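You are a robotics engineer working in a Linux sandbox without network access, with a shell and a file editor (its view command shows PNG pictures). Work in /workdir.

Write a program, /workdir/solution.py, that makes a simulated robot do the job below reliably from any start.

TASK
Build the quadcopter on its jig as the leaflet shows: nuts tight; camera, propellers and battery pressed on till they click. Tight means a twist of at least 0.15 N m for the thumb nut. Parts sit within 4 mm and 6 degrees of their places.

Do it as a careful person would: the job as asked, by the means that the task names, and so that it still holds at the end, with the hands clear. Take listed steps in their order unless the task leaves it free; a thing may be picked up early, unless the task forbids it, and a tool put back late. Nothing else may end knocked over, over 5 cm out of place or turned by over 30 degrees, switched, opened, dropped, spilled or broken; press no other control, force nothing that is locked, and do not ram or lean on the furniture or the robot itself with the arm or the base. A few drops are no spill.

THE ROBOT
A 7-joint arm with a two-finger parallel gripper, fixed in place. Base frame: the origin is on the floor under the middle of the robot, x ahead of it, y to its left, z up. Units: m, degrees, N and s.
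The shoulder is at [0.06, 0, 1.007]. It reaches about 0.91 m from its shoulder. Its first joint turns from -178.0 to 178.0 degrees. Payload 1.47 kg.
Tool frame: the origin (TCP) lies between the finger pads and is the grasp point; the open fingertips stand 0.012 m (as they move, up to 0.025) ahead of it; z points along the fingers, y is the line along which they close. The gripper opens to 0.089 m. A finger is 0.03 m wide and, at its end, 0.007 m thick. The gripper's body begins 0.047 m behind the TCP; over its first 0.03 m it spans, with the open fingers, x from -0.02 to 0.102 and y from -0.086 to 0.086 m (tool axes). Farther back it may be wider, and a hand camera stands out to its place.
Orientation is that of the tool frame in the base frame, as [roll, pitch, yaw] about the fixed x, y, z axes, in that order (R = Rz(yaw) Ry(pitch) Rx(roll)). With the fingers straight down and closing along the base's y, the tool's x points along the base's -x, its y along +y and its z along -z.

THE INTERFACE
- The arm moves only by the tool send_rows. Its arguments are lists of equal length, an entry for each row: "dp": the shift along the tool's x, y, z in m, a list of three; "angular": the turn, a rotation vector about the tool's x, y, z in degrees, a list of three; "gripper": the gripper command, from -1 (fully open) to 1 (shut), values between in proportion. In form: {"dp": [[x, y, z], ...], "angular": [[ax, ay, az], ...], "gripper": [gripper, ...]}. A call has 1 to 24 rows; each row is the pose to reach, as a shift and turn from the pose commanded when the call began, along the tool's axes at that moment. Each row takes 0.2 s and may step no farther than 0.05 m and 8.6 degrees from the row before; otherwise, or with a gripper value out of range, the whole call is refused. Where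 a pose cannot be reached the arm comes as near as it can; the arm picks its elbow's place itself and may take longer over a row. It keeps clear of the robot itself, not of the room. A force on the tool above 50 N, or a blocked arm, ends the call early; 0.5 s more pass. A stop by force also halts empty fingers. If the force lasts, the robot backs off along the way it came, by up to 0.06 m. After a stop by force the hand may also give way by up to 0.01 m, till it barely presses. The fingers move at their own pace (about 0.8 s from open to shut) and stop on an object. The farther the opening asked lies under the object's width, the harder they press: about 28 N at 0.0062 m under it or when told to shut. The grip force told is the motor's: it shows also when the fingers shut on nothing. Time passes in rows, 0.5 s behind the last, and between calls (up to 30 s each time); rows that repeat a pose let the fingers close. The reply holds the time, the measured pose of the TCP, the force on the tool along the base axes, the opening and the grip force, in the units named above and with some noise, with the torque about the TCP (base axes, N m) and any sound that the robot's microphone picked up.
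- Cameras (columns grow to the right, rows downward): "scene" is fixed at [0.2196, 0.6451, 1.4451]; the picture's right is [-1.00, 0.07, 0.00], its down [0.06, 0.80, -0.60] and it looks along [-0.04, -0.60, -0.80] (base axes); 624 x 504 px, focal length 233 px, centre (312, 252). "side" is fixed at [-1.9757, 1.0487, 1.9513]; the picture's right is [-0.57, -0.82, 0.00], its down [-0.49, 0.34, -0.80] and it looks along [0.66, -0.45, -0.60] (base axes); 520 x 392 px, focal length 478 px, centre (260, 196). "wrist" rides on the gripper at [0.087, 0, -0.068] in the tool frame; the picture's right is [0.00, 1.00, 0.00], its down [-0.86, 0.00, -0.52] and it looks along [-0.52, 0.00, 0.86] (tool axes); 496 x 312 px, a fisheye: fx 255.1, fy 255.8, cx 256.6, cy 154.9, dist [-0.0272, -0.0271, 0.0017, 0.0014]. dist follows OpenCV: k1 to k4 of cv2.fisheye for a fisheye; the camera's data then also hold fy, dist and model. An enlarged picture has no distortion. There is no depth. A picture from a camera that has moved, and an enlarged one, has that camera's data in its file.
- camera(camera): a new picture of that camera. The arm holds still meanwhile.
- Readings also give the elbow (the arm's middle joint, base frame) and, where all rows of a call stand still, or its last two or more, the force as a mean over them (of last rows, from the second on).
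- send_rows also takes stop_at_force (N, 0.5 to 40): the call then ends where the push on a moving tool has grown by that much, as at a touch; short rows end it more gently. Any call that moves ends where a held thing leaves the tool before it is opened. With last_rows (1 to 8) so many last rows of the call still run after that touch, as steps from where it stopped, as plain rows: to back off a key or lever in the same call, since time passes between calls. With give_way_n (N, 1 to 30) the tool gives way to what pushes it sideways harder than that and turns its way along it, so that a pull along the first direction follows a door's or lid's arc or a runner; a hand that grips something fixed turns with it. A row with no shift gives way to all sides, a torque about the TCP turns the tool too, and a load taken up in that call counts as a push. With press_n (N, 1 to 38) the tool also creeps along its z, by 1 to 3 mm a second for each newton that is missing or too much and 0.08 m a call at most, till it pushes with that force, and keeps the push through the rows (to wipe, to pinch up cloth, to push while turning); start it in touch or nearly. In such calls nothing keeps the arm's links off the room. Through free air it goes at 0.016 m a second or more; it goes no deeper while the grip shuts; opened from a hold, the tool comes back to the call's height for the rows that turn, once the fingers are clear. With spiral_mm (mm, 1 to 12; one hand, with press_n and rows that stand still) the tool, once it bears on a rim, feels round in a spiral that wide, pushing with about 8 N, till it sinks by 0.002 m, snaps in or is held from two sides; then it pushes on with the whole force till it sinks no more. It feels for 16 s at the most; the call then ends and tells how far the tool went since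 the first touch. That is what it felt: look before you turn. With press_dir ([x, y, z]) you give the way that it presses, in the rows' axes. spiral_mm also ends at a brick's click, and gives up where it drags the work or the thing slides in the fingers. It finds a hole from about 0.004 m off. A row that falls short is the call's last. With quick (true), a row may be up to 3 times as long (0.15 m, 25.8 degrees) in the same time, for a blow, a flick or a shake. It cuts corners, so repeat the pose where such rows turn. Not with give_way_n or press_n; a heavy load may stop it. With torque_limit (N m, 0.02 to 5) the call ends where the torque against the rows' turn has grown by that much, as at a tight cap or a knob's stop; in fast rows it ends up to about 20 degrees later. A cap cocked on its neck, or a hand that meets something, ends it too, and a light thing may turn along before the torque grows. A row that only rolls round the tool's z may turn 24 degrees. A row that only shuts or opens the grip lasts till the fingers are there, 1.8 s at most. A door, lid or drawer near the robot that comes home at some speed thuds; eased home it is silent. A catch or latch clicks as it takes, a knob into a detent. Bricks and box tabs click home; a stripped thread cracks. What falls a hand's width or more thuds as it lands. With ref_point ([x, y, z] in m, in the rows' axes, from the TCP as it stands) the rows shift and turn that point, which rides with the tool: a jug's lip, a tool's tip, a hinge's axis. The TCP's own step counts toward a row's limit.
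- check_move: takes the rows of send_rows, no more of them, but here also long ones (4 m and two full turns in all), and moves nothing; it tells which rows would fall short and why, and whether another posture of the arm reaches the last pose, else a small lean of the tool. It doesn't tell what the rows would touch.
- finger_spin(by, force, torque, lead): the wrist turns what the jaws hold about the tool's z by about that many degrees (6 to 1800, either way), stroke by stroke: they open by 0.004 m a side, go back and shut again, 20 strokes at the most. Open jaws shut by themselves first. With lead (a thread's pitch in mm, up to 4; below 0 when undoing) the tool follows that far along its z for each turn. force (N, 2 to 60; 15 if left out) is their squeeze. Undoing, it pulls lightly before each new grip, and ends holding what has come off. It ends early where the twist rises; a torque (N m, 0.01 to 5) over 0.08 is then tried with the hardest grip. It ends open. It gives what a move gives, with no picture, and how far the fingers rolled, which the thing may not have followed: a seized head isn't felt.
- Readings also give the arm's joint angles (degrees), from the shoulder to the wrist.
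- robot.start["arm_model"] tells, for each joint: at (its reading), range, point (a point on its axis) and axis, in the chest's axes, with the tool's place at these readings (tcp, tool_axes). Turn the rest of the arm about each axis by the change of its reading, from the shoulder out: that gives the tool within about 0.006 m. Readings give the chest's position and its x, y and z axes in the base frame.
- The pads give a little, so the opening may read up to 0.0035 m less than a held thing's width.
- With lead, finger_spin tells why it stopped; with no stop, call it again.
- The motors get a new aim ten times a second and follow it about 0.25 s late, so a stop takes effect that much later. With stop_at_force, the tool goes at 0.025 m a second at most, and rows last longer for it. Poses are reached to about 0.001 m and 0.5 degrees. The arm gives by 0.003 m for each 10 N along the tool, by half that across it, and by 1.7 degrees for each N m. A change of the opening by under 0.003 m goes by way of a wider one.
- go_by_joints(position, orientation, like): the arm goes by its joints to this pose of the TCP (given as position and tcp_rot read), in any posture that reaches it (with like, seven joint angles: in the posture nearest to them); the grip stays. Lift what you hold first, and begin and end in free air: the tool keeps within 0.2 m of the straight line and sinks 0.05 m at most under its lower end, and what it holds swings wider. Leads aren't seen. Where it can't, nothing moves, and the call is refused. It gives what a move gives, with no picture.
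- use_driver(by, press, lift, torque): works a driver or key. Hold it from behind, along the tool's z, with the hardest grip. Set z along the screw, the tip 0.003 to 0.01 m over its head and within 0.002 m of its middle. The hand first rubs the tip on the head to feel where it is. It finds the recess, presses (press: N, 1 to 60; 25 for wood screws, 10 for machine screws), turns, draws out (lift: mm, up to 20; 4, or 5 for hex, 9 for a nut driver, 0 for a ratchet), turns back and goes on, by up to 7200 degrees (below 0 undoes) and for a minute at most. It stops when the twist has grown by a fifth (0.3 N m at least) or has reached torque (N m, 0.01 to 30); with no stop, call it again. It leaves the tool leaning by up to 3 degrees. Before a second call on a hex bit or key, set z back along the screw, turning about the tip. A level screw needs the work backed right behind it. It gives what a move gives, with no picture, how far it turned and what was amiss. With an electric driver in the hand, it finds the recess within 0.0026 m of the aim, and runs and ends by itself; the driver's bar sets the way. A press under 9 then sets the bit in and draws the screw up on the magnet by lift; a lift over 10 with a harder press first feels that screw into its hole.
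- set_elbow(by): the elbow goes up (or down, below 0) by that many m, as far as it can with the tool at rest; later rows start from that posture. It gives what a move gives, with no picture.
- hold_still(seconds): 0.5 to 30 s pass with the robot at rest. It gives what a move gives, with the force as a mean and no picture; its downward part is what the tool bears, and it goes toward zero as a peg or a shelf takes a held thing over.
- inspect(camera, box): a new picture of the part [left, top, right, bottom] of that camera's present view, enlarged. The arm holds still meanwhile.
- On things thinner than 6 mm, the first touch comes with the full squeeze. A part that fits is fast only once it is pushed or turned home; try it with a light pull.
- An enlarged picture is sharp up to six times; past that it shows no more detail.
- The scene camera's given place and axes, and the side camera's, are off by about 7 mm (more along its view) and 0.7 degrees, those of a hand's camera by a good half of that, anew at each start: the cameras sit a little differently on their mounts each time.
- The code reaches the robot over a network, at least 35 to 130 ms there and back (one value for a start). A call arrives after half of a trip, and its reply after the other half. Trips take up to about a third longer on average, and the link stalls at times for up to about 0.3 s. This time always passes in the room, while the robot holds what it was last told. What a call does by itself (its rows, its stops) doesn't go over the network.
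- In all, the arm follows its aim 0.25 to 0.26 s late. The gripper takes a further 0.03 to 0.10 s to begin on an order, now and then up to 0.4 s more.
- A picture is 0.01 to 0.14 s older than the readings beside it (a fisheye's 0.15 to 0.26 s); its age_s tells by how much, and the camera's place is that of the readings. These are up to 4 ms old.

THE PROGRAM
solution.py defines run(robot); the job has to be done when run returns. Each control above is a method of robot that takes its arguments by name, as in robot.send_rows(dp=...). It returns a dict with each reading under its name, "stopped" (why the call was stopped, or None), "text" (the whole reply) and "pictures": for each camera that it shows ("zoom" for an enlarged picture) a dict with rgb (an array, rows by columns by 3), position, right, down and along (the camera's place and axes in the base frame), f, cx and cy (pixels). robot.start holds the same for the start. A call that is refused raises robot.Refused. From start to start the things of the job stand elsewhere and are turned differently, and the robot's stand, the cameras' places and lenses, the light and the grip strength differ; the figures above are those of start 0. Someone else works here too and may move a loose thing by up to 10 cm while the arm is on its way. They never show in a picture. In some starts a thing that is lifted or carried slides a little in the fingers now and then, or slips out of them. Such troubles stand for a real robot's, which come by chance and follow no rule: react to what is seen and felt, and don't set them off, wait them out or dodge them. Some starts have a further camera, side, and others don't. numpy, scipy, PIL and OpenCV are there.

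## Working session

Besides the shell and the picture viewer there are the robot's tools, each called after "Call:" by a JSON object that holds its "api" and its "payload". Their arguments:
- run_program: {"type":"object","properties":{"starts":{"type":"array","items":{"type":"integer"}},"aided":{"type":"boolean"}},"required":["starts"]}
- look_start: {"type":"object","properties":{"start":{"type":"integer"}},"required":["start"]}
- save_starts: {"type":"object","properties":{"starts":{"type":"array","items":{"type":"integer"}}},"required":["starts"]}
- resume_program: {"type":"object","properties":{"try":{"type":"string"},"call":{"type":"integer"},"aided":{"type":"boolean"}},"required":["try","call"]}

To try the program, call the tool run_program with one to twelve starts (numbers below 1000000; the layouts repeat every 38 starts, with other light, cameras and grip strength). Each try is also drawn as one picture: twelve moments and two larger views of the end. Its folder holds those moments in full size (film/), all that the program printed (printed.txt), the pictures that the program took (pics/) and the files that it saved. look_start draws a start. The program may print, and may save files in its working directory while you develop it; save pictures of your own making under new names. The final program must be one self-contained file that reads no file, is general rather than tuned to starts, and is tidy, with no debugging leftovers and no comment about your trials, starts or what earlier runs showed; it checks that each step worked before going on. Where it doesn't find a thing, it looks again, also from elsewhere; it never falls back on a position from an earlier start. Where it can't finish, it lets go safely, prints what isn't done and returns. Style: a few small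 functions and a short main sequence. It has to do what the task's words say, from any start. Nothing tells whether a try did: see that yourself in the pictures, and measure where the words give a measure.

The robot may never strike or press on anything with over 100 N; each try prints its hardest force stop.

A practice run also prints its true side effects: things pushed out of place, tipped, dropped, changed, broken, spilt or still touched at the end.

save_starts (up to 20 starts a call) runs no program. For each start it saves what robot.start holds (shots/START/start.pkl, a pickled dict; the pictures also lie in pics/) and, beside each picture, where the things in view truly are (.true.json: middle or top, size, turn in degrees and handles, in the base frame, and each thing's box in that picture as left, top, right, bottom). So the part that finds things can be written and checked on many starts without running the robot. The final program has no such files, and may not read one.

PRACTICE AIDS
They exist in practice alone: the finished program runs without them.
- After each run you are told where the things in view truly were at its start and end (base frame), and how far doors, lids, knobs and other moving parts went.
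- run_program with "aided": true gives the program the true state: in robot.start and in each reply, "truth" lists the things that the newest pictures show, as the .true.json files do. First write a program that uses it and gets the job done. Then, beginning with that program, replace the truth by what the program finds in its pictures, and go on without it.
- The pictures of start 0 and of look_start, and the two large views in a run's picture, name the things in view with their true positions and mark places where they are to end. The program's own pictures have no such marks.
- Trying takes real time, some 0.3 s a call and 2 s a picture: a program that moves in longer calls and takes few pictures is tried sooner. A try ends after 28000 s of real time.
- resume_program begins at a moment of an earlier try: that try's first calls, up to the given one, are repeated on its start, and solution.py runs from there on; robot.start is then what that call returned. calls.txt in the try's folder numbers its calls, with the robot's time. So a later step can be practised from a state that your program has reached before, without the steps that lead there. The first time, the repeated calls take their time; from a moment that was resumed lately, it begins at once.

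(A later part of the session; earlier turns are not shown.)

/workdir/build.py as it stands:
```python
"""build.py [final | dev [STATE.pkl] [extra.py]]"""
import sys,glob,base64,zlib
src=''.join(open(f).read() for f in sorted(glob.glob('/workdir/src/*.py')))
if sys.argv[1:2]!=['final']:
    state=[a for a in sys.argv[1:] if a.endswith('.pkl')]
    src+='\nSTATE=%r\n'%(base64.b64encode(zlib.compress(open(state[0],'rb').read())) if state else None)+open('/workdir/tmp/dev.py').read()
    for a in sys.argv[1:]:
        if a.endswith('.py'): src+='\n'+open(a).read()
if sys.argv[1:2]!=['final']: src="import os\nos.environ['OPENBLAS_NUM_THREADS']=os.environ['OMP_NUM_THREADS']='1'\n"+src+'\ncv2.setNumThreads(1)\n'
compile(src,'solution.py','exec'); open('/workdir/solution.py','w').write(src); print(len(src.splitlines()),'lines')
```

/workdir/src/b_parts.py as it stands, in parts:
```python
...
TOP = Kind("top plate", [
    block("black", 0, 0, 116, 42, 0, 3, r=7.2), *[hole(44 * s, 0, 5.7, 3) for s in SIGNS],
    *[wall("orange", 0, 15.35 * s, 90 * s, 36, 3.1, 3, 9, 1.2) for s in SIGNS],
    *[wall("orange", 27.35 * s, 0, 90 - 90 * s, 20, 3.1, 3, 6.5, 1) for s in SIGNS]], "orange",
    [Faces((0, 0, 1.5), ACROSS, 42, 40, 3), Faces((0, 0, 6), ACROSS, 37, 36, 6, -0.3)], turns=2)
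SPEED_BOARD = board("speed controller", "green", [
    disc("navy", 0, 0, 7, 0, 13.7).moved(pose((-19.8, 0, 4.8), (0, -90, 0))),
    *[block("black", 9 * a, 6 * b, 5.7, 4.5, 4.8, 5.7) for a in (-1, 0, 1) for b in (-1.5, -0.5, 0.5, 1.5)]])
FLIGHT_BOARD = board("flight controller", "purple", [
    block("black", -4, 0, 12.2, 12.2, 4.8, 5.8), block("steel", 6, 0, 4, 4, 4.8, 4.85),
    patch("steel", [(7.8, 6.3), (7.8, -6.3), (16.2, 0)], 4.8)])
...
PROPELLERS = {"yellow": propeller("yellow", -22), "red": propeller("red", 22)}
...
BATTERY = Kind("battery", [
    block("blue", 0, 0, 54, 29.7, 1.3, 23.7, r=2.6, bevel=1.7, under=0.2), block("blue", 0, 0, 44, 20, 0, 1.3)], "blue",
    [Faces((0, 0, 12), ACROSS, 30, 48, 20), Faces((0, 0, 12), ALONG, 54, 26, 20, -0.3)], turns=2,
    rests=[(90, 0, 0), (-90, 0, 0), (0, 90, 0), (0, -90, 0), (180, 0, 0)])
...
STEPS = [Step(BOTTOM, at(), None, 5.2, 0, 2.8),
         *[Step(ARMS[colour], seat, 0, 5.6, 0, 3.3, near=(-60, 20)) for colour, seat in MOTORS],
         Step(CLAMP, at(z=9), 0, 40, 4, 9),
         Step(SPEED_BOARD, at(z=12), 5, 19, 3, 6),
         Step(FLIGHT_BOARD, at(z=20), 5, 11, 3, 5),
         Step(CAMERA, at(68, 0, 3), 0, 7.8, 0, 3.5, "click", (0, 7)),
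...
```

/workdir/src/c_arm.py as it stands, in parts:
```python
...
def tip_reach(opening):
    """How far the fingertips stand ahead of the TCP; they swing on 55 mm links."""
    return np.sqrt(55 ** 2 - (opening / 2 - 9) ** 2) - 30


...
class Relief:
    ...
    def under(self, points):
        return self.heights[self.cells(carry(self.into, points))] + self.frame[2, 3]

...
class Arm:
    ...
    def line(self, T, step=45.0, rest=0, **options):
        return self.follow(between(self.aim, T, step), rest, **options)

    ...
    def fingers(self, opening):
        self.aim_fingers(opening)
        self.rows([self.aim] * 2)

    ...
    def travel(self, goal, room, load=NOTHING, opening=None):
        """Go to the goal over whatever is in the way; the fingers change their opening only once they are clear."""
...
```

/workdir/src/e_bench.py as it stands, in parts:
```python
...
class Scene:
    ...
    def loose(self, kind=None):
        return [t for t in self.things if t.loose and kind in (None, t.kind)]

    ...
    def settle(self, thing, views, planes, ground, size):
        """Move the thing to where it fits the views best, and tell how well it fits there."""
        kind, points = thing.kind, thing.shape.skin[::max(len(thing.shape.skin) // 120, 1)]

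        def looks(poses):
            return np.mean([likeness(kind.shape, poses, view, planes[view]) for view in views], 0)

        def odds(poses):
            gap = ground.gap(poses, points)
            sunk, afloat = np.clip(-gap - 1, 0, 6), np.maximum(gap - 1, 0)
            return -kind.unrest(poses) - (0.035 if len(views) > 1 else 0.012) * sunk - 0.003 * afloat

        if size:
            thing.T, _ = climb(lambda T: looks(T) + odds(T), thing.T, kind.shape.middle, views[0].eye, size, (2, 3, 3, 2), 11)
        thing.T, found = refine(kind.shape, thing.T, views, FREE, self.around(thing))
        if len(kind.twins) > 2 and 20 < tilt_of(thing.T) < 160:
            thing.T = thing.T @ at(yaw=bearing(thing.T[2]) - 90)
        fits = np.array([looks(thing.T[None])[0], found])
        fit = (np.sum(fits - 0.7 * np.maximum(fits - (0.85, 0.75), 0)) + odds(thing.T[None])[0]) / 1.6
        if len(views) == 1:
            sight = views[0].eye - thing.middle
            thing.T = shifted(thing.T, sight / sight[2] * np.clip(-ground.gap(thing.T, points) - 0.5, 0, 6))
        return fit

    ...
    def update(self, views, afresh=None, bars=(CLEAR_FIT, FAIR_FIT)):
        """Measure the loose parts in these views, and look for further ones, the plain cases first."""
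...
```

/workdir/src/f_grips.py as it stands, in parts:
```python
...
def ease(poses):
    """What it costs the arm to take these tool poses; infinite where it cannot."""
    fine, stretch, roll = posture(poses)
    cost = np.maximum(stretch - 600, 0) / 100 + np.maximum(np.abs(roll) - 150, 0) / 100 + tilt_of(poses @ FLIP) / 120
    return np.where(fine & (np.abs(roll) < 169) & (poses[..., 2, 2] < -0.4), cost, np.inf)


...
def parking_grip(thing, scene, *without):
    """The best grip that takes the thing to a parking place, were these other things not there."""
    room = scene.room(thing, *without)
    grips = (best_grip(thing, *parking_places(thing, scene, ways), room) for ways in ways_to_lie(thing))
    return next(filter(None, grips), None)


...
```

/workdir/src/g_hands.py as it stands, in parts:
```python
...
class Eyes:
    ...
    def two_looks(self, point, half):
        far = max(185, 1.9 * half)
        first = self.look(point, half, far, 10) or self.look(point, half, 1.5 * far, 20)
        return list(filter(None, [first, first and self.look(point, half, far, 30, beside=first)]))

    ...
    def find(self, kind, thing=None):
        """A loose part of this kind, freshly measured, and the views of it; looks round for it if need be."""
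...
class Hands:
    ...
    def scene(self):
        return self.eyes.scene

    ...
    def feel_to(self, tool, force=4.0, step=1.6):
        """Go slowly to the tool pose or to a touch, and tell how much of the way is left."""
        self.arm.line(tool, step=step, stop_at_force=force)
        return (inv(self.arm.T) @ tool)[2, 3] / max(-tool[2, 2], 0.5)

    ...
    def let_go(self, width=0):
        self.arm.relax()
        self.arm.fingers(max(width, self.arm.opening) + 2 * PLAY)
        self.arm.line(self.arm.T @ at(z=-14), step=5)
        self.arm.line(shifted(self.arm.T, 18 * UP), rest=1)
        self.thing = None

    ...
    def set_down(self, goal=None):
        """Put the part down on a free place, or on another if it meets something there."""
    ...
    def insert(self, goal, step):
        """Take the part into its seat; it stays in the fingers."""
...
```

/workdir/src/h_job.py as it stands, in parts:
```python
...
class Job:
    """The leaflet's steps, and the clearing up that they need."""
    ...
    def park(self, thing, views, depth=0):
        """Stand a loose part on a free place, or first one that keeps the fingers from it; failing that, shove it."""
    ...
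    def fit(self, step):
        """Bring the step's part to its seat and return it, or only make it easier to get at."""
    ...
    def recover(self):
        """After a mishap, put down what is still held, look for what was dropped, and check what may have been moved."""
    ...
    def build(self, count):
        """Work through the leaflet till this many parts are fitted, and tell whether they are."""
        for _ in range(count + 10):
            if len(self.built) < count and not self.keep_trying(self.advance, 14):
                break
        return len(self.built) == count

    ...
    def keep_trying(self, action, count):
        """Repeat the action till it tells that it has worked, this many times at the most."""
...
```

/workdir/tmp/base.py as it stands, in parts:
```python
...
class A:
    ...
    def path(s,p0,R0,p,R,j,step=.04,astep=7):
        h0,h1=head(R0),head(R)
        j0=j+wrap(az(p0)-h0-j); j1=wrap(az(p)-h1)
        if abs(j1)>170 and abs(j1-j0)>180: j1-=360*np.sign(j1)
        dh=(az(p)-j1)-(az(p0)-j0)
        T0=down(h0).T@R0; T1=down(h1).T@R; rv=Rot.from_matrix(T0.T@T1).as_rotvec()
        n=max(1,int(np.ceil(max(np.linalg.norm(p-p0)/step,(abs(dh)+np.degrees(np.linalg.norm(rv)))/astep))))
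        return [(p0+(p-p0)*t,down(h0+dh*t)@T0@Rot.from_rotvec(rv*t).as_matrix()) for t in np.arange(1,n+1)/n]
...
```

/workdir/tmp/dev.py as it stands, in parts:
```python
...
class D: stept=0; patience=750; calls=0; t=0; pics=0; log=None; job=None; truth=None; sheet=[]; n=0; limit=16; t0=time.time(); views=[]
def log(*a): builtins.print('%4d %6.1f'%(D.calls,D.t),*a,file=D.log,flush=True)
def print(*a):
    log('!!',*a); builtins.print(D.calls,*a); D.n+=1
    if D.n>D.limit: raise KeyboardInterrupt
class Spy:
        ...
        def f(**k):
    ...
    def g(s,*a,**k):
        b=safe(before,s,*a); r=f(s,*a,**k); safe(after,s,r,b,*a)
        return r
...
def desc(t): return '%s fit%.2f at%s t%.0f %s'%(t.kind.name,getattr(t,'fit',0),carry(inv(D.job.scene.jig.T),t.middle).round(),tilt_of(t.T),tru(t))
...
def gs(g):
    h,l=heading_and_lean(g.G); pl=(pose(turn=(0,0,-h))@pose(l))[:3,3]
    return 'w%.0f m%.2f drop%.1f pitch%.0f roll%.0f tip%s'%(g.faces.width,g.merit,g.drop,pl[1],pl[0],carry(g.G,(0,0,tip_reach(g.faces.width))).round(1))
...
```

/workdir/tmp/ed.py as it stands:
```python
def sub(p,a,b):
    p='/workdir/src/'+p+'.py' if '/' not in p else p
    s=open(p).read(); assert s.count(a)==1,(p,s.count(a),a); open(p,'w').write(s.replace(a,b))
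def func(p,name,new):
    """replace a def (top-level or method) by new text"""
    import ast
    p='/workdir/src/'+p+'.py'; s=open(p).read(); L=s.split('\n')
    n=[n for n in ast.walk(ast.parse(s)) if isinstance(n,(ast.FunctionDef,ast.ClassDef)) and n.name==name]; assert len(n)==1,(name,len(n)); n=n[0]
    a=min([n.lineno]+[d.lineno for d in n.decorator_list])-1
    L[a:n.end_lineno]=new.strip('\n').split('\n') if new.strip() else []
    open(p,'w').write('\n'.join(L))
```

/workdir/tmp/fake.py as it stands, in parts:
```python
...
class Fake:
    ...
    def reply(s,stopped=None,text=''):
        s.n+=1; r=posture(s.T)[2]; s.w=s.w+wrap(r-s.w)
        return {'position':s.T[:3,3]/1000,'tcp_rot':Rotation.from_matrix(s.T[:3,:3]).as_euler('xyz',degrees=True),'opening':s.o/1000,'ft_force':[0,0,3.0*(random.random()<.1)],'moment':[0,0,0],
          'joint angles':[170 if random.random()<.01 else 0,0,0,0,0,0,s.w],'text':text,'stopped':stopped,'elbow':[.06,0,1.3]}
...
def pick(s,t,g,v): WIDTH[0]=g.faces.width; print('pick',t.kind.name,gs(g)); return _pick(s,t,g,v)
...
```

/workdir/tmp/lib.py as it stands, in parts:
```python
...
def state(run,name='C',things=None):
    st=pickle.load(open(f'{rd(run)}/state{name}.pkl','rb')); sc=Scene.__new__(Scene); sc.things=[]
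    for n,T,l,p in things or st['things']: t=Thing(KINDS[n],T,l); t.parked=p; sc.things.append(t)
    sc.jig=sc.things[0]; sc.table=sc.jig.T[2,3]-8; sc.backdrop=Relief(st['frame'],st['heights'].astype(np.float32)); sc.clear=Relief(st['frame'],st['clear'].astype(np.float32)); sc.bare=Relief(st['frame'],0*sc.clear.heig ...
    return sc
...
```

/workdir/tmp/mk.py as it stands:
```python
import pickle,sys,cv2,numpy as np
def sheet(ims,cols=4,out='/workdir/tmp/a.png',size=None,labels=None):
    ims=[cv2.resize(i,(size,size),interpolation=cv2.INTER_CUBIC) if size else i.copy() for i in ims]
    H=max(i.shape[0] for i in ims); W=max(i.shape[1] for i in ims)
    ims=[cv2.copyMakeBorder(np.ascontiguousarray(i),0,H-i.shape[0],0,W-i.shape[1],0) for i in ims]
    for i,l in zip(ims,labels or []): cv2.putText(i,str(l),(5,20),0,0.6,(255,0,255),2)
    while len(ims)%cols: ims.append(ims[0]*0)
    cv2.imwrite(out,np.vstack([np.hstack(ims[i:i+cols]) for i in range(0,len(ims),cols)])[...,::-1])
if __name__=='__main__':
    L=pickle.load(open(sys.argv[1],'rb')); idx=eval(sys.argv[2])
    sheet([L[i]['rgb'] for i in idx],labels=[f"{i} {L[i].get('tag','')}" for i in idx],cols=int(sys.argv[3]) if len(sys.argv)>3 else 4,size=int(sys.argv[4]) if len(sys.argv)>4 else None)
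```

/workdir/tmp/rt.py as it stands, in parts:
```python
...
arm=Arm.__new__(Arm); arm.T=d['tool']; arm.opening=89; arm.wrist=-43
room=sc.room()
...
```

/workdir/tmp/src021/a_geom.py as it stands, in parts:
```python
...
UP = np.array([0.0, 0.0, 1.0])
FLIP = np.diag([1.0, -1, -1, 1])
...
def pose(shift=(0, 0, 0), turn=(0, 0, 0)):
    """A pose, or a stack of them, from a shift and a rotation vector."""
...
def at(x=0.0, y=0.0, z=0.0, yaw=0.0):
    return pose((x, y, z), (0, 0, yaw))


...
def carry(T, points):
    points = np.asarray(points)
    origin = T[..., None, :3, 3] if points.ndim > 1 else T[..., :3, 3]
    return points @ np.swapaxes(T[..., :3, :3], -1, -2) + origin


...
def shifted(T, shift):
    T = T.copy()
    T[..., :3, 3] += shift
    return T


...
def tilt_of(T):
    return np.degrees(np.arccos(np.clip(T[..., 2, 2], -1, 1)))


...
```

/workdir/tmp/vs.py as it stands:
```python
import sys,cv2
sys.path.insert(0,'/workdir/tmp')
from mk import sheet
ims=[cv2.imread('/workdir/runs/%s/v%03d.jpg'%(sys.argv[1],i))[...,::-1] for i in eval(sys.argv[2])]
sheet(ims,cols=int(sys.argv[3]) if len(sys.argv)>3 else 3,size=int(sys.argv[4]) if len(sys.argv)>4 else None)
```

```bash
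cd /workdir; python - <<'E'
import sys; sys.path.insert(0,'/workdir/tmp')
from lib import *
sc=state('021_start51','08')
for y in (-80,-33,20,96):
    p=carry(sc.jig.T,np.array([(x,y,0) for x in range(-220,-330,-8)],float)); print(y,(sc.backdrop.under(p)-sc.table).round())
E
tmp/lg 021_start51 150 | awk '$1>=487 && $1<=499'; python tmp/vs.py 021_start51 "[146,147,148,149]" 4 330
```

```text
-80 [ -0.  -0.  -0.  -0.  -0.  45.  65.  85. 105. 125. 145. 165. 185. 205.]
-33 [ -0.  -0.  -0.  -0.  -0.  -0.  -0.  -0.  -0.  40.  60.  80. 100. 120.]
20 [ -0.  -0.  35.  55.  75.  95. 115. 135. 155. 175. 195. 215. 235. 255.]
96 [ -0.  45.  65.  85. 105. 125. 145. 165. 185. 205. 225. 245. 265. 285.]
 487  868.0 check flight controller True 0.87 0.88 [-0.12  0.03  0.15] [-0.  0.  0.] 145 TRUE d[-0.5  0.1  0.3] t0 y0
 487  868.0 BUILT flight controller [-0.12  0.03 -0.  ] [-0.  0.  0.] TRUE d[-0.5  0.1  0.3] t0 y0
 487  868.0 ==== STEP 8 camera real 1081 cpu 64 mem 519
 499  891.3 find camera fit0.53 at[-241.   96.    4.] t72  [150, 151]
 499  891.3 !! the fingers cannot get at the camera
```

View /workdir/tmp/a.png

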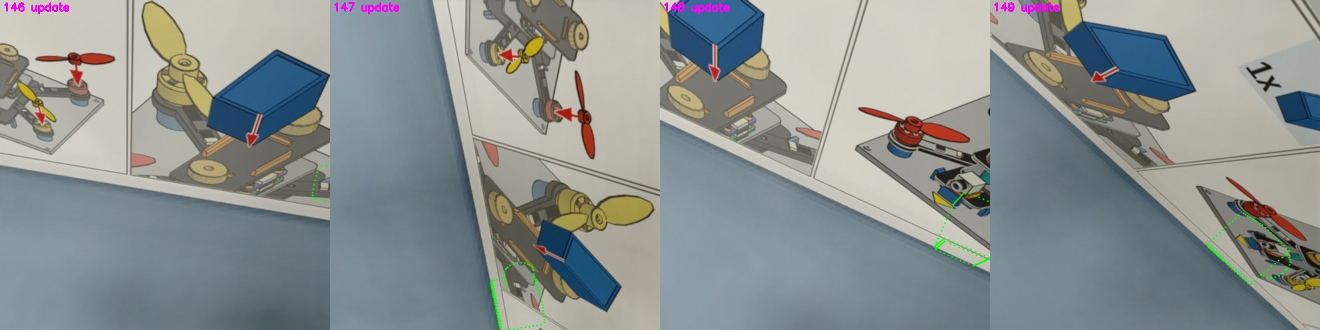

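```bash
cd /workdir; cat > tmp/e22b.py <<'E'
import sys; sys.path.insert(0,'/workdir/tmp')
from ed import *
sub('e_bench','''        if len(views) == 1:
            sight''','''        fit -= 0.25 * np.mean(self.backdrop.under(thing.skin) > self.table + 35)
        if len(views) == 1:
            sight''')
E
python tmp/e22b.py; sed -i "s/'ft_force':\[0,0,3.0/'grip_force':25,'ft_force':[0,0,3.0/" tmp/fake.py; time python tmp/fake.py 021_start41 1 0.1 | tail -5; python tmp/rt.py 2>&1 | grep -c -E "^GO|^CARRY"; grep -h "STEP 2 " runs/02*/out.txt | cut -c1-40 | paste - <(ls -d runs/02*)
cat > tmp/exp.py <<'E'
D.limit=30
def lay(job,kind,turns,thing=None):
    global ways_to_lie
    old=ways_to_lie
    def ways(thing):
        w=pose(turn=turns); lowest=carry(w,kind.shape.corners)[...,2].min(1)
        yield shifted(w,-carry(w,kind.shape.middle)*[1,1,0]-np.outer(lowest,UP))
    job.recover()
    thing,views=job.eyes.find(kind,thing); ways_to_lie=ways
    try: g=parking_grip(thing,job.scene)
    finally: ways_to_lie=old
    log('LAY',kind.name,turns,g and gs(g))
    if not g: return None
    job.hands.pick(thing,g,views); job.hands.set_down(g.goal); D.stept=D.t
    vs=job.eyes.two_looks(thing.middle,thing.shape.radius+50); job.scene.update(vs,afresh=thing); log('LAID',desc(thing),thing in job.scene.things,[v.index for v in vs])
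    return thing
def attempt(f):
    D.stept=D.t
    try: return f()
    except Trouble as e: log('TROUBLE',e)
def upright(job,kind):
    for _ in range(5):
        job.recover(); t,v=job.eyes.find(kind,min(job.scene.loose(kind),key=lambda t:t.T[2,2],default=None))
        if tilt_of(t.T)<20: return log('UPRIGHT',desc(t))
        job.park(t,v)
def _run(robot):
    job=Job(robot); job.keep_trying(job.eyes.survey,3); job.build(2)
    Y=PROPELLERS['yellow']
    t=None
    for a in 118,112,105:
        t=t or attempt(lambda:lay(job,Y,[(0,a,0),(0,-a,0)]))
    if t:
        for o in job.scene.loose(Y): o.tries=0 if o is t else 4
        for _ in range(2):
            r=attempt(lambda:(job.recover(),job.fit(STEPS[14]))); log('FLIPPED PROP',r,job.arm.clicked,desc(t))
            if r and r[1]: break
    attempt(lambda:lay(job,BATTERY,[(90,0,0),(-90,0,0)])); attempt(lambda:lay(job,BATTERY,[(180,0,0)])); attempt(lambda:upright(job,BATTERY))
    attempt(lambda:lay(job,BATTERY,[(0,90,0),(0,-90,0)])); attempt(lambda:upright(job,BATTERY))
    R=PROPELLERS['red']
    def edge():
        t,v=job.eyes.find(R); job.park(t,v); t,v=job.eyes.find(R,t)
        a=job.arm
        for h in 0,180:
            G=at(24,0,0.6,h)@FLIP@pose(turn=(7,0,0))@at(z=-tip_reach(14))
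            if np.isfinite(ease(t.T@G)): break
        G=shifted(G,1.2*UP); a.travel(t.T@G@at(z=-32),job.scene.room(),opening=22); job.hands.feel_to(t.T@G,3); a.fingers(0); log('edge',a.opening)
        if a.opening<5: a.line(shifted(a.T,2.5*UP),step=2)
        job.hands.let_go(); t,v=job.eyes.find(R,t); return tilt_of(t.T)>60
    for _ in range(3):
        if attempt(edge): attempt(lambda:upright(job,R)); break
    for k in SPEED_BOARD,FLIGHT_BOARD,TOP:
        t=None
        for a in 118,110,103:
            t=t or attempt(lambda:lay(job,k,[(0,a,0),(0,-a,0)]))
E
python build.py dev tmp/exp.py
```

```text
no thumb nut was found
no thumb nut was found
no thumb nut was found
not done: thumb nut, yellow propeller, red propeller, red propeller, yellow propeller, battery, tightening the nuts
calls 1509 time 3400.800000000021
0
 164  300.2 ==== STEP 2 red motor arm re	runs/020_start0
 250  433.6 ==== STEP 2 red motor arm re	runs/020_start1
 186  322.4 ==== STEP 2 red motor arm re	runs/020_start12
 159  283.0 ==== STEP 2 red motor arm re	runs/020_start18
 137  237.8 ==== STEP 2 red motor arm re	runs/020_start4
 202  356.9 ==== STEP 2 red motor arm re	runs/020_start5
 193  336.6 ==== STEP 2 red motor arm re	runs/020_start6
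 168  299.9 ==== STEP 2 red motor arm re	runs/020_start7
 190  335.0 ==== STEP 2 red motor arm re	runs/021_start40
 138  232.7 ==== STEP 2 red motor arm re	runs/021_start41
 192  334.9 ==== STEP 2 red motor arm re	runs/021_start43
 151  264.3 ==== STEP 2 red motor arm re	runs/021_start46
 191  336.3 ==== STEP 2 red motor arm re	runs/021_start47
 179  306.6 ==== STEP 2 red motor arm re	runs/021_start48
 235  420.2 ==== STEP 2 red motor arm re	runs/021_start49
 140  246.9 ==== STEP 2 red motor arm re	runs/021_start51
 132  224.3 ==== STEP 2 red motor arm re	runs/021_start53
 190  348.9 ==== STEP 2 red motor arm re	runs/021_start57
2192 lines
real	0m44.278s
user	0m43.605s
sys	0m0.829s
```

Call:
{"api": "run_program", "payload": {"starts": [41,53], "aided": true}}

```text
start 41: the program ran to its end; ended at 301 s after 168 calls; force stops 0; side effects: none; picture: runs/022_start41/film.png
truly, at the start (base frame, m): bottom plate middle [0.534, 0.281, 0.776], turned 147.0 degrees; red motor arm middle [0.189, 0.249, 0.755], turned 149.0 degrees; yellow motor arm middle [0.3, 0.455, 0.766], turned -164.0 degrees; yellow motor arm middle [0.233, 0.689, 0.758], turned 169.0 degrees; red motor arm middle [0.184, 0.484, 0.761], turned -120.0 degrees; spacer sleeve middle [0.578, 0.059, 0.758], turned -6.0 degrees; spacer sleeve middle [0.598, 0.197, 0.758], turned -82.0 degrees; clamp plate middle [0.709, 0.247, 0.751], turned 47.0 degrees; speed controller board middle [0.464, 0.165, 0.756], turned -45.0 degrees; flight controller board middle [0.51, 0.11, 0.756], turned -45.0 degrees; top plate middle [0.668, 0.132, 0.759], turned -45.0 degrees; red propeller middle [0.478, 0.453, 0.744], turned 143.0 degrees; yellow propeller middle [0.227, 0.665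, 0.748], turned -36.0 degrees; yellow propeller middle [0.102, 0.593, 0.75], turned -105.0 degrees; red propeller middle [0.274, 0.43, 0.751], turned -66.0 degrees; thumb nut middle [0.342, 0.144, 0.746], turned 39.0 degrees
truly, at the end (base frame, m): bottom plate middle [0.385, 0.322, 0.782], turned -45.0 degrees; red motor arm middle [0.189, 0.249, 0.755], turned 149.0 degrees; yellow motor arm middle [0.389, 0.392, 0.776], turned 95.0 degrees; yellow motor arm middle [0.233, 0.689, 0.758], turned 169.0 degrees; red motor arm middle [0.194, 0.551, 0.761], turned -126.0 degrees; spacer sleeve middle [0.578, 0.059, 0.758], turned -6.0 degrees; spacer sleeve middle [0.598, 0.197, 0.758], turned -82.0 degrees; clamp plate middle [0.709, 0.247, 0.751], turned 47.0 degrees; speed controller board middle [0.464, 0.165, 0.756], turned -45.0 degrees; flight controller board middle [0.51, 0.11, 0.756], turned -45.0 degrees; top plate middle [0.668, 0.132, 0.759], turned -45.0 degrees; red propeller middle [0.478, 0.453, 0.744], turned 143.0 degrees; yellow propeller middle [0.227, 0.665, 0.748], turned -36.0 degrees; yellow propeller middle [0.087, 0.599, 0.745], turned -177.0 degrees; red propeller middle [0.274, 0.43, 0.75], turned -67.0 degrees; thumb nut middle [0.342, 0.144, 0.746], turned 39.0 degrees
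umn) for column in zip(*rows))
    ^^^^^^^^^^^^^^^^^^^^^^^^
ValueError: not enough values to unpack (expected 4, got 0)

start 53: the program ran to its end; ended at 900 s after 519 calls; force stops 0; side effects: quad esc on the floor; picture: runs/022_start53/film.png
truly, at the start (base frame, m): bottom plate middle [0.475, 0.415, 0.769], turned 47.0 degrees; red motor arm middle [0.103, 0.457, 0.763], turned 175.0 degrees; yellow motor arm middle [0.497, 0.211, 0.763], turned -99.0 degrees; yellow motor arm middle [0.35, 0.505, 0.761], turned 155.0 degrees; red motor arm middle [0.299, 0.339, 0.768], turned 87.0 degrees; spacer sleeve middle [0.324, 0.16, 0.752], turned 14.0 degrees; spacer sleeve middle [0.613, 0.305, 0.752], turned -81.0 degrees; clamp plate middle [0.61, -0.074, 0.763], turned 29.0 degrees; speed controller board middle [0.534, 0.094, 0.756], turned -45.0 degrees; flight controller board middle [0.581, 0.039, 0.756], turned -45.0 degrees; top plate middle [0.738, 0.061, 0.759], turned -45.0 degrees; red propeller middle [0.158, 0.465, 0.751], turned 40.0 degrees; yellow propeller middle [0.287, 0.644, 0.744], turned -49.0 degrees; yellow propeller middle [0.371, 0.437, 0.75], turned -43.0 degrees; red propeller middle [0.372, 0.584, 0.744], turned 61.0 degrees; thumb nut middle [0.658, 0.252, 0.752], turned -168.0 degrees
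truly, at the end (base frame, m): bottom plate middle [0.455, 0.25, 0.782], turned -45.0 degrees; red motor arm middle [0.103, 0.455, 0.762], turned 174.0 degrees; yellow motor arm middle [0.459, 0.32, 0.776], turned 96.0 degrees; yellow motor arm middle [0.352, 0.506, 0.761], turned 155.0 degrees; red motor arm middle [0.3, 0.339, 0.768], turned 87.0 degrees; spacer sleeve middle [0.324, 0.16, 0.752], turned 14.0 degrees; spacer sleeve middle [0.613, 0.305, 0.752], turned -81.0 degrees; clamp plate middle [0.61, -0.074, 0.763], turned 29.0 degrees; speed controller board middle [0.549, 0.215, 0.004], turned -82.0 degrees; flight controller board middle [0.565, 0.087, 0.755], turned 33.0 degrees; top plate middle [0.7, 0.062, 0.756], turned -32.0 degrees; red propeller middle [0.16, 0.465, 0.752], turned 39.0 degrees; yellow propeller middle [0.287, 0.644, 0.744], turned -49.0 degrees; yellow propeller middle [0.455, 0.358, 0.787], turned -89.0 degrees; red propeller middle [0.108, 0.337, 0.744], turned -62.0 degrees; thumb nut middle [0.658, 0.252, 0.752], turned -168.0 degrees
```

```bash
cd /workdir; tmp/lg 022_start41 170 | grep -v left | tail -42; echo =========; tmp/lg 022_start53 170 | grep -v -E "left|confirm" | awk '/STEP 1 /{f=1} f' | tail -90
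```

```text
 133  234.1 lowered True 0.6
 133  234.1 inserted [-0.05 -0.62  0.67] [ 0.2 -0.  -0.3]
 141  243.5 check yellow motor arm True 0.77 0.74 [ 0.11 -0.59  0.15] [-0.  -0.   0.2] 45 TRUE d[-0.6  0.1  0.3] t0 y-0
 141  243.5 BUILT yellow motor arm [ 0.11 -0.59 -0.  ] [-0.  -0.   0.2] TRUE d[-0.6  0.1  0.3] t0 y-0
 145  250.7 find yellow propeller fit1.01 at[  18. -392.    2.] t21 TRUE d[-0.4 -0.1  0.2] t21 y-1 [46, 47]
 145  250.7 LAY yellow propeller [(0, 118, 0), (0, -118, 0)] None
 149  257.8 find yellow propeller fit1.01 at[  18. -392.    2.] t20 TRUE d[-0.4 -0.2 -0.2] t21 y-1 [48, 49]
 149  257.8 LAY yellow propeller [(0, 112, 0), (0, -112, 0)] None
 153  266.3 find yellow propeller fit1.02 at[  17. -392.    2.] t21 TRUE d[-0.3 -0.4 -0.4] t21 y-1 [50, 51]
 153  266.3 LAY yellow propeller [(0, 105, 0), (0, -105, 0)] w14 m-3.69 drop0.0 pitch45 roll0 tip[-7.1  0.   9.9]
 153  266.3 pick yellow propeller w14 m-3.69 drop0.0 pitch45 roll0 tip[-7.1  0.   9.9] to [  17. -353.   45.]
 156  277.6 confirm True 52 [-0.04  0.02 -0.16] [0.6 0.  0. ]
 164  294.4 held 53 0.30  | 0.70 d[-0.2  0.1 -0.2] r[ 1.  -0.5  0.8] | 0.77 d[-0.1 -0.2 -0.3] r[4.8 1.  3.1] TRUE d[0.8 0.  0.6] t105 y-3
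 168  301.2 parked yellow propeller fit1.02 at[  20. -356.   44.] t105 
 168  301.2 LAID yellow propeller fit1.02 at[  20. -356.   44.] t105  True []
 168  301.2 Traceback (most recent call last):
  File "solution.py", line 2133, in run
    try: _run(robot)
         ~~~~^^^^^^^
  File "solution.py", line 2171, in _run
    r=attempt(lambda:(job.recover(),job.fit(STEPS[14]))); log('FLIPPED PROP',r,job.arm.clicked,desc(t))
  File "solution.py", line 2155, in attempt
    try: return f()
                ~^^
  File "solution.py", line 2171, in <lambda>
    r=attempt(lambda:(job.recover(),job.fit(STEPS[14]))); log('FLIPPED PROP',r,job.arm.clicked,desc(t))
                                    ~~~~~~~^^^^^^^^^^^
  File "solution.py", line 1942, in fit
    self.scene.seated(motor, self.eyes.two_looks(carry(motor.T, (-10, 0, 15)), 45), 5)
    ~~~~~~~~~~~~~~~~~^^^^^^^^^^^^^^^^^^^^^^^^^^^^^^^^^^^^^^^^^^^^^^^^^^^^^^^^^^^^^^^^^
  File "solution.py", line 2061, in g
    b=safe(before,s,*a); r=f(s,*a,**k); safe(after,s,r,b,*a)
                           ~^^^^^^^^^^
  File "solution.py", line 1149, in seated
    T, found = fit(thing.T, spread=SEATED, reaches=(10, 7, 5, 3, 2))
               ~~~^^^^^^^^^^^^^^^^^^^^^^^^^^^^^^^^^^^^^^^^^^^^^^^^^^
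  File "solution.py", line 877, in refine
    J, offset, merit, weight = (np.concatenate(column) for column in zip(*rows))
    ^^^^^^^^^^^^^^^^^^^^^^^^
ValueError: not enough values to unpack (expected 4, got 0)

 168  301.2 END real 360 cpu 80
=========
 182  320.7 held 59 0.78  | 0.53 d[-0.3 -0.4 -0.3] r[-0.8  0.  -2.1] | 0.76 d[-0.  -0.5 -0.6] r[ 7.   2.5 -4.1] TRUE d[0.2 0.  0.5] t167 y-5
 186  327.1 parked yellow propeller fit1.03 at[ -16. -236.    2.] t0 TRUE d[-1.1 -0.8  0.3] t180 y-4
 186  327.1 FLIPPED PROP (None, None) False yellow propeller fit1.03 at[ -16. -236.    2.] t0 TRUE d[-1.1 -0.8  0.3] t180 y-4
 191  334.0 check yellow motor arm True 0.70 0.69 [ 0.11 -0.24  0.57] [ 0.  -0.  -0.1] 61 TRUE d[0.4 0.2 0.5] t0 y0
 195  340.8 find yellow propeller fit1.04 at[ -15. -236.    2.] t1 TRUE d[-0.4 -0.3 -0.2] t180 y-4 [62, 63]
 195  340.8 pick yellow propeller w14 m1.19 drop0.0 pitch0 roll0 tip[0.  0.  1.8] to [-67. -75.  34.]
 204  357.6 held 65 0.56  | 0.43 d[-0.3  0.2 -0.3] r[-0.2 -0.1 -0.8] | 0.76 d[-0.  -0.1 -0.6] r[-1.3  2.9 -5.1] TRUE d[ 0.   0.8 -0.1] t179 y-4
 209  365.4 lowered True 1.2
 209  365.4 inserted [ 0.16 -0.61  1.2 ] [-0.4  0.   0.2]
 214  375.6 rub (2.2,) [ 0.  -0.1  0. ]
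 231  404.5 TROUBLE the yellow propeller is not in its seat
 231  404.5 FLIPPED PROP None False yellow propeller fit1.04 at[-67. -75.  39.] t0 TRUE d[-2.3 -1.   0.3] t180 y-4
 236  412.0 check bottom plate True 0.85 0.85 [0.15 0.   0.31] [-0. -0.  0.] 67 TRUE d[-0.3 -0.5 -0.1] t0 y-0
 240  419.2 check yellow motor arm True 0.74 0.76 [-0.39  1.8   0.38] [ 0.  -0.   0.7] 69 TRUE d[-0.3 -0.3  0.5] t0 y0
 240  419.2 frame [0, 1]
 244  426.2 find battery fit1.01 at[-163.  303.    7.] t6  [70, 71]
 244  426.2 LAY battery [(90, 0, 0), (-90, 0, 0)] w54 m-3.41 drop0.0 pitch-36 roll6 tip[ 0.1 -0.5 12.7]
 244  426.2 pick battery w54 m-3.41 drop0.0 pitch-36 roll6 tip[ 0.1 -0.5 12.7] to [156.  80.   7.]
 253  442.4 held 73 0.83  | 0.28 d[-0.3  0.  -0.3] r[-0.1 -0.1  0.2] | 0.49 d[ 0.7 -0.2  0.4] r[-6.8  3.6 -0.8] 
 257  448.7 parked battery fit1.01 at[164.  88.   7.] t90 
 264  459.7 LAID battery fit1.02 at[164.  89.   7.] t90  True [74, 75]
 268  466.9 find battery fit1.02 at[164.  89.   7.] t90  [76, 77]
 268  466.9 LAY battery [(180, 0, 0)] w54 m-6.27 drop0.0 pitch-126 roll0 tip[0.  3.5 9.5]
 268  466.9 pick battery w54 m-6.27 drop0.0 pitch-126 roll0 tip[0.  3.5 9.5] to [176.  88.  16.]
 281  488.1 held 79 0.77  | 0.48 d[-0.2 -0.  -0.3] r[ 0.4 -0.8 -0.2] | 0.61 d[-0.1 -0.8 -0. ] r[-0.9 -1.8 -0.7] 
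 285  494.4 parked battery fit1.02 at[176.  88.   4.] t180 
 292  506.6 LAID battery fit1.05 at[176.  87.   4.] t180  True [80, 81]
 296  513.8 find battery fit1.04 at[176.  87.   5.] t179  [82, 83]
 296  513.8 pick battery w54 m-3.74 drop0.0 pitch-126 roll0 tip[0.  5.3 8.1] to [172. -72.   7.]
 298  518.6 TROUBLE the battery has moved
 303  527.5 find battery fit1.03 at[176.  88.   5.] t179  [85, 86]
 303  527.5 LAY battery [(0, 90, 0), (0, -90, 0)] w30 m-3.61 drop0.0 pitch-145 roll-0 tip[ 2.8 -0.   8. ]
 303  527.5 pick battery w30 m-3.61 drop0.0 pitch-145 roll-0 tip[ 2.8 -0.   8. ] to [  -1. -163.   24.]
 312  543.4 held 88 0.41  | 0.52 d[ 0.3 -0.   0.3] r[-0.3 -0.3 -0.2] | 0.58 d[-0.6 -0.1 -0.2] r[-0.  -3.7 -0.1] 
 316  549.7 parked battery fit1.03 at[  -4. -152.   24.] t90 
 321  556.9 LAID battery fit1.01 at[  -5. -152.   25.] t90  True [89, 90]
 325  562.6 find battery fit0.99 at[  -6. -152.   25.] t89  [91, 92]
 325  562.6 pick battery w30 m0.05 drop1.0 pitch45 roll0 tip[ 7.4  0.  19.4] to [   8. -260.   -2.]
 337  586.4 held 94 0.38  | 0.72 d[ 0.3 -0.   0.2] r[ 0.2 -0.3 -0.5] | 0.78 d[ 0.7 -0.   0.5] r[ 0.2 -1.4 -0.5] 
 341  592.2 parked battery fit0.99 at[   8. -260.    9.] t0 
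 346  600.9 find battery fit1.00 at[   9. -259.   10.] t3  [95, 96]
 346  600.9 UPRIGHT battery fit1.00 at[   9. -259.   10.] t3 
 350  608.7 find red propeller fit1.03 at[-166. -295.   -3.] t0 TRUE d[ 0.8  0.2 -0.8] t0 y0 [97, 98]
 350  608.7 pick red propeller w14 m0.97 drop0.0 pitch0 roll0 tip[0.  0.  1.8] to [  -4. -152.   -2.]
 359  624.1 held 100 0.10  | 0.84 d[-0.  -0.1 -0. ] r[ 0.2 -0.3 -0.2] | 0.84 d[ 0.  -0.1 -0.1] r[ 2.5 -0.1 -0.3] TRUE d[-0.4 -0.5 -0.2] t1 y0
 363  630.5 parked red propeller fit1.03 at[  -4. -152.    2.] t0 TRUE d[-0.2  0.9  0.3] t0 y0
 368  637.0 find red propeller fit1.04 at[  -4. -152.    2.] t0 TRUE d[-0.3  0.4  0.2] t0 y-0 [101, 102]
 371  647.0 edge 2.4
 380  657.8 find red propeller fit0.97 at[  -6. -148.    5.] t92 TRUE d[ 0.4  0.5 -0.2] t90 y-1 [103, 104]
 384  665.0 find red propeller fit0.98 at[  -6. -148.    5.] t92 TRUE d[0.1 0.3 0.2] t90 y-2 [105, 106]
 384  665.0 pick red propeller w8 m-1.41 drop1.0 pitch0 roll-83 tip[-0.  -0.7  4.3] to [  -3. -155.    2.]
 393  680.4 held 108 1.79  | 0.66 d[0.1 0.1 0.1] r[ 0.2  0.9 -0.5] | 0.82 d[-1.4  0.2  1.1] r[-2.6  9.7  0.4] TRUE d[0.2 1.9 0.4] t45 y-8
 397  685.5 parked red propeller fit0.98 at[  -4. -152.    5.] t45 TRUE d[ 0.8 -0.1 -0.4] t87 y-3
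 402  693.3 find red propeller fit0.93 at[  -4. -152.    5.] t87 TRUE d[ 0.3  0.1 -0.2] t87 y0 [109, 110]
 402  693.3 pick red propeller w8 m-1.44 drop1.0 pitch0 roll-83 tip[0.  0.7 4.3] to [  -3. -155.    2.]
 411  709.3 held 112 0.28  | 0.67 d[ 0.1 -0.   0.1] r[-0.3  1.2 -1.1] | 0.79 d[-0.2  0.1 -0.2] r[-1.8  8.3 -0.6] TRUE d[ 0.5 -0.3 -0.4] t44 y-7
 415  714.6 parked red propeller fit0.93 at[  -4. -152.    5.] t45 TRUE d[ 0.8 -2.1 -0.4] t90 y-9
 420  721.5 find red propeller fit0.94 at[  -3. -150.    6.] t90 TRUE d[-0.3 -0.  -0.7] t90 y1 [113, 114]
 420  721.5 pick red propeller w8 m-1.50 drop1.0 pitch0 roll-90 tip[0.  2.6 4.2] to [ 197. -307.   -3.]
 429  739.1 held 116 0.07  | 0.56 d[0.  0.1 0. ] r[-0.3  0.8 -1.5] | 0.62 d[ 0.1 -0.   0. ] r[ 0.5  5.5 -1.5] TRUE d[-0.3  0.  -0.4] t45 y-2
 433  745.4 parked red propeller fit0.94 at[ 200. -308.   -0.] t45 TRUE d[ 4.2  3.5 -4. ] t0 y-2
 438  754.5 find red propeller fit1.05 at[ 194. -308.   -4.] t1 TRUE d[-0.2 -0.5 -0.5] t0 y0 [117, 118]
 438  754.5 UPRIGHT red propeller fit1.05 at[ 194. -308.   -4.] t1 TRUE d[-0.2 -0.5 -0.5] t0 y0
 442  761.4 find speed controller fit1.03 at[ 66. 166.   8.] t0 TRUE d[-0.4 -0.5 -0.2] t0 y-0 [119, 120]
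 442  761.4 LAY speed controller [(0, 118, 0), (0, -118, 0)] None
 446  769.5 find speed controller fit1.04 at[ 66. 166.   8.] t0 TRUE d[-0.4 -0.2 -0.2] t0 y-0 [121, 122]
 446  769.5 LAY speed controller [(0, 110, 0), (0, -110, 0)] w41 m-3.49 drop0.0 pitch-45 roll0 tip[-1.5  0.   6. ]
 446  769.5 pick speed controller w41 m-3.49 drop0.0 pitch-45 roll0 tip[-1.5  0.   6. ] to [206. 266.  13.]
 457  789.2 held 124 0.53  | 0.71 d[ 0.4 -0.1  0.4] r[ 0.1 -0.3 -0.3] | 0.86 d[-0.5 -0.1  1.3] r[ 1.3 -3.5  0.6] TRUE d[0.8 1.8 0.7] t112 y-1
 461  795.5 parked speed controller fit1.04 at[212. 268.  18.] t110 
 466  804.6    - lost speed controller fit1.04 at[212. 268.  18.] t110 
 466  804.6 LAID speed controller fit1.04 at[212. 268.  18.] t110  False [125, 126]
 470  811.7 find flight controller fit1.02 at[ 73. 238.   8.] t0 TRUE d[ 0.5  0.2 -0.4] t0 y-0 [127, 128]
 470  811.7 LAY flight controller [(0, 118, 0), (0, -118, 0)] None
 474  819.2 find flight controller fit1.01 at[ 73. 238.   8.] t0 TRUE d[ 0.3  0.1 -0.5] t0 y-0 [129, 130]
 474  819.2 LAY flight controller [(0, 110, 0), (0, -110, 0)] w41 m-3.50 drop0.9 pitch45 roll0 tip[4.2 0.  8.7]
 474  819.2 pick flight controller w41 m-3.50 drop0.9 pitch45 roll0 tip[4.2 0.  8.7] to [ 57. 212.  20.]
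 483  836.8 held 132 0.17  | 0.75 d[-0.  -0.2 -0. ] r[-0.1 -1.2 -0.2] | 0.73 d[ 0.  -0.2 -0.1] r[-0.2 -1.4  0.1] TRUE d[-0.7  0.4 -0. ] t110 y0
 487  843.6 parked flight controller fit1.01 at[ 56. 208.  18.] t110 
 492  851.4 LAID flight controller fit0.76 at[ 50. 193.   7.] t15 TRUE d[-0.1  0.2  0.4] t167 y0 True [133, 134]
 496  858.7 find top plate fit1.04 at[-54. 334.  11.] t1 TRUE d[-0.2  0.1 -0.5] t0 y-0 [135, 136]
 496  858.7 LAY top plate [(0, 118, 0), (0, -118, 0)] None
 500  865.0 find top plate fit1.04 at[-54. 334.  11.] t1 TRUE d[-0.3  0.2 -0.4] t0 y-0 [137, 138]
 500  865.0 LAY top plate [(0, 110, 0), (0, -110, 0)] w42 m-3.51 drop0.0 pitch-55 roll0 tip[-5.3  0.   5.2]
 500  865.0 pick top plate w42 m-3.51 drop0.0 pitch-55 roll0 tip[-5.3  0.   5.2] to [ 35. 271.  54.]
 511  886.2 TROUBLE the top plate slipped out of the fingers
 515  892.8    + found top plate fit1.00 at[-28. 306.   8.] t16 TRUE d[-0.1 -0.3  0.4] t16 y0
 519  900.3 find top plate fit0.96 at[-28. 306.   8.] t16 TRUE d[ 0.2 -0.2 -0.2] t16 y0 [142, 143]
 519  900.3 LAY top plate [(0, 103, 0), (0, -103, 0)] None
 519  900.3 END real 970 cpu 75
```

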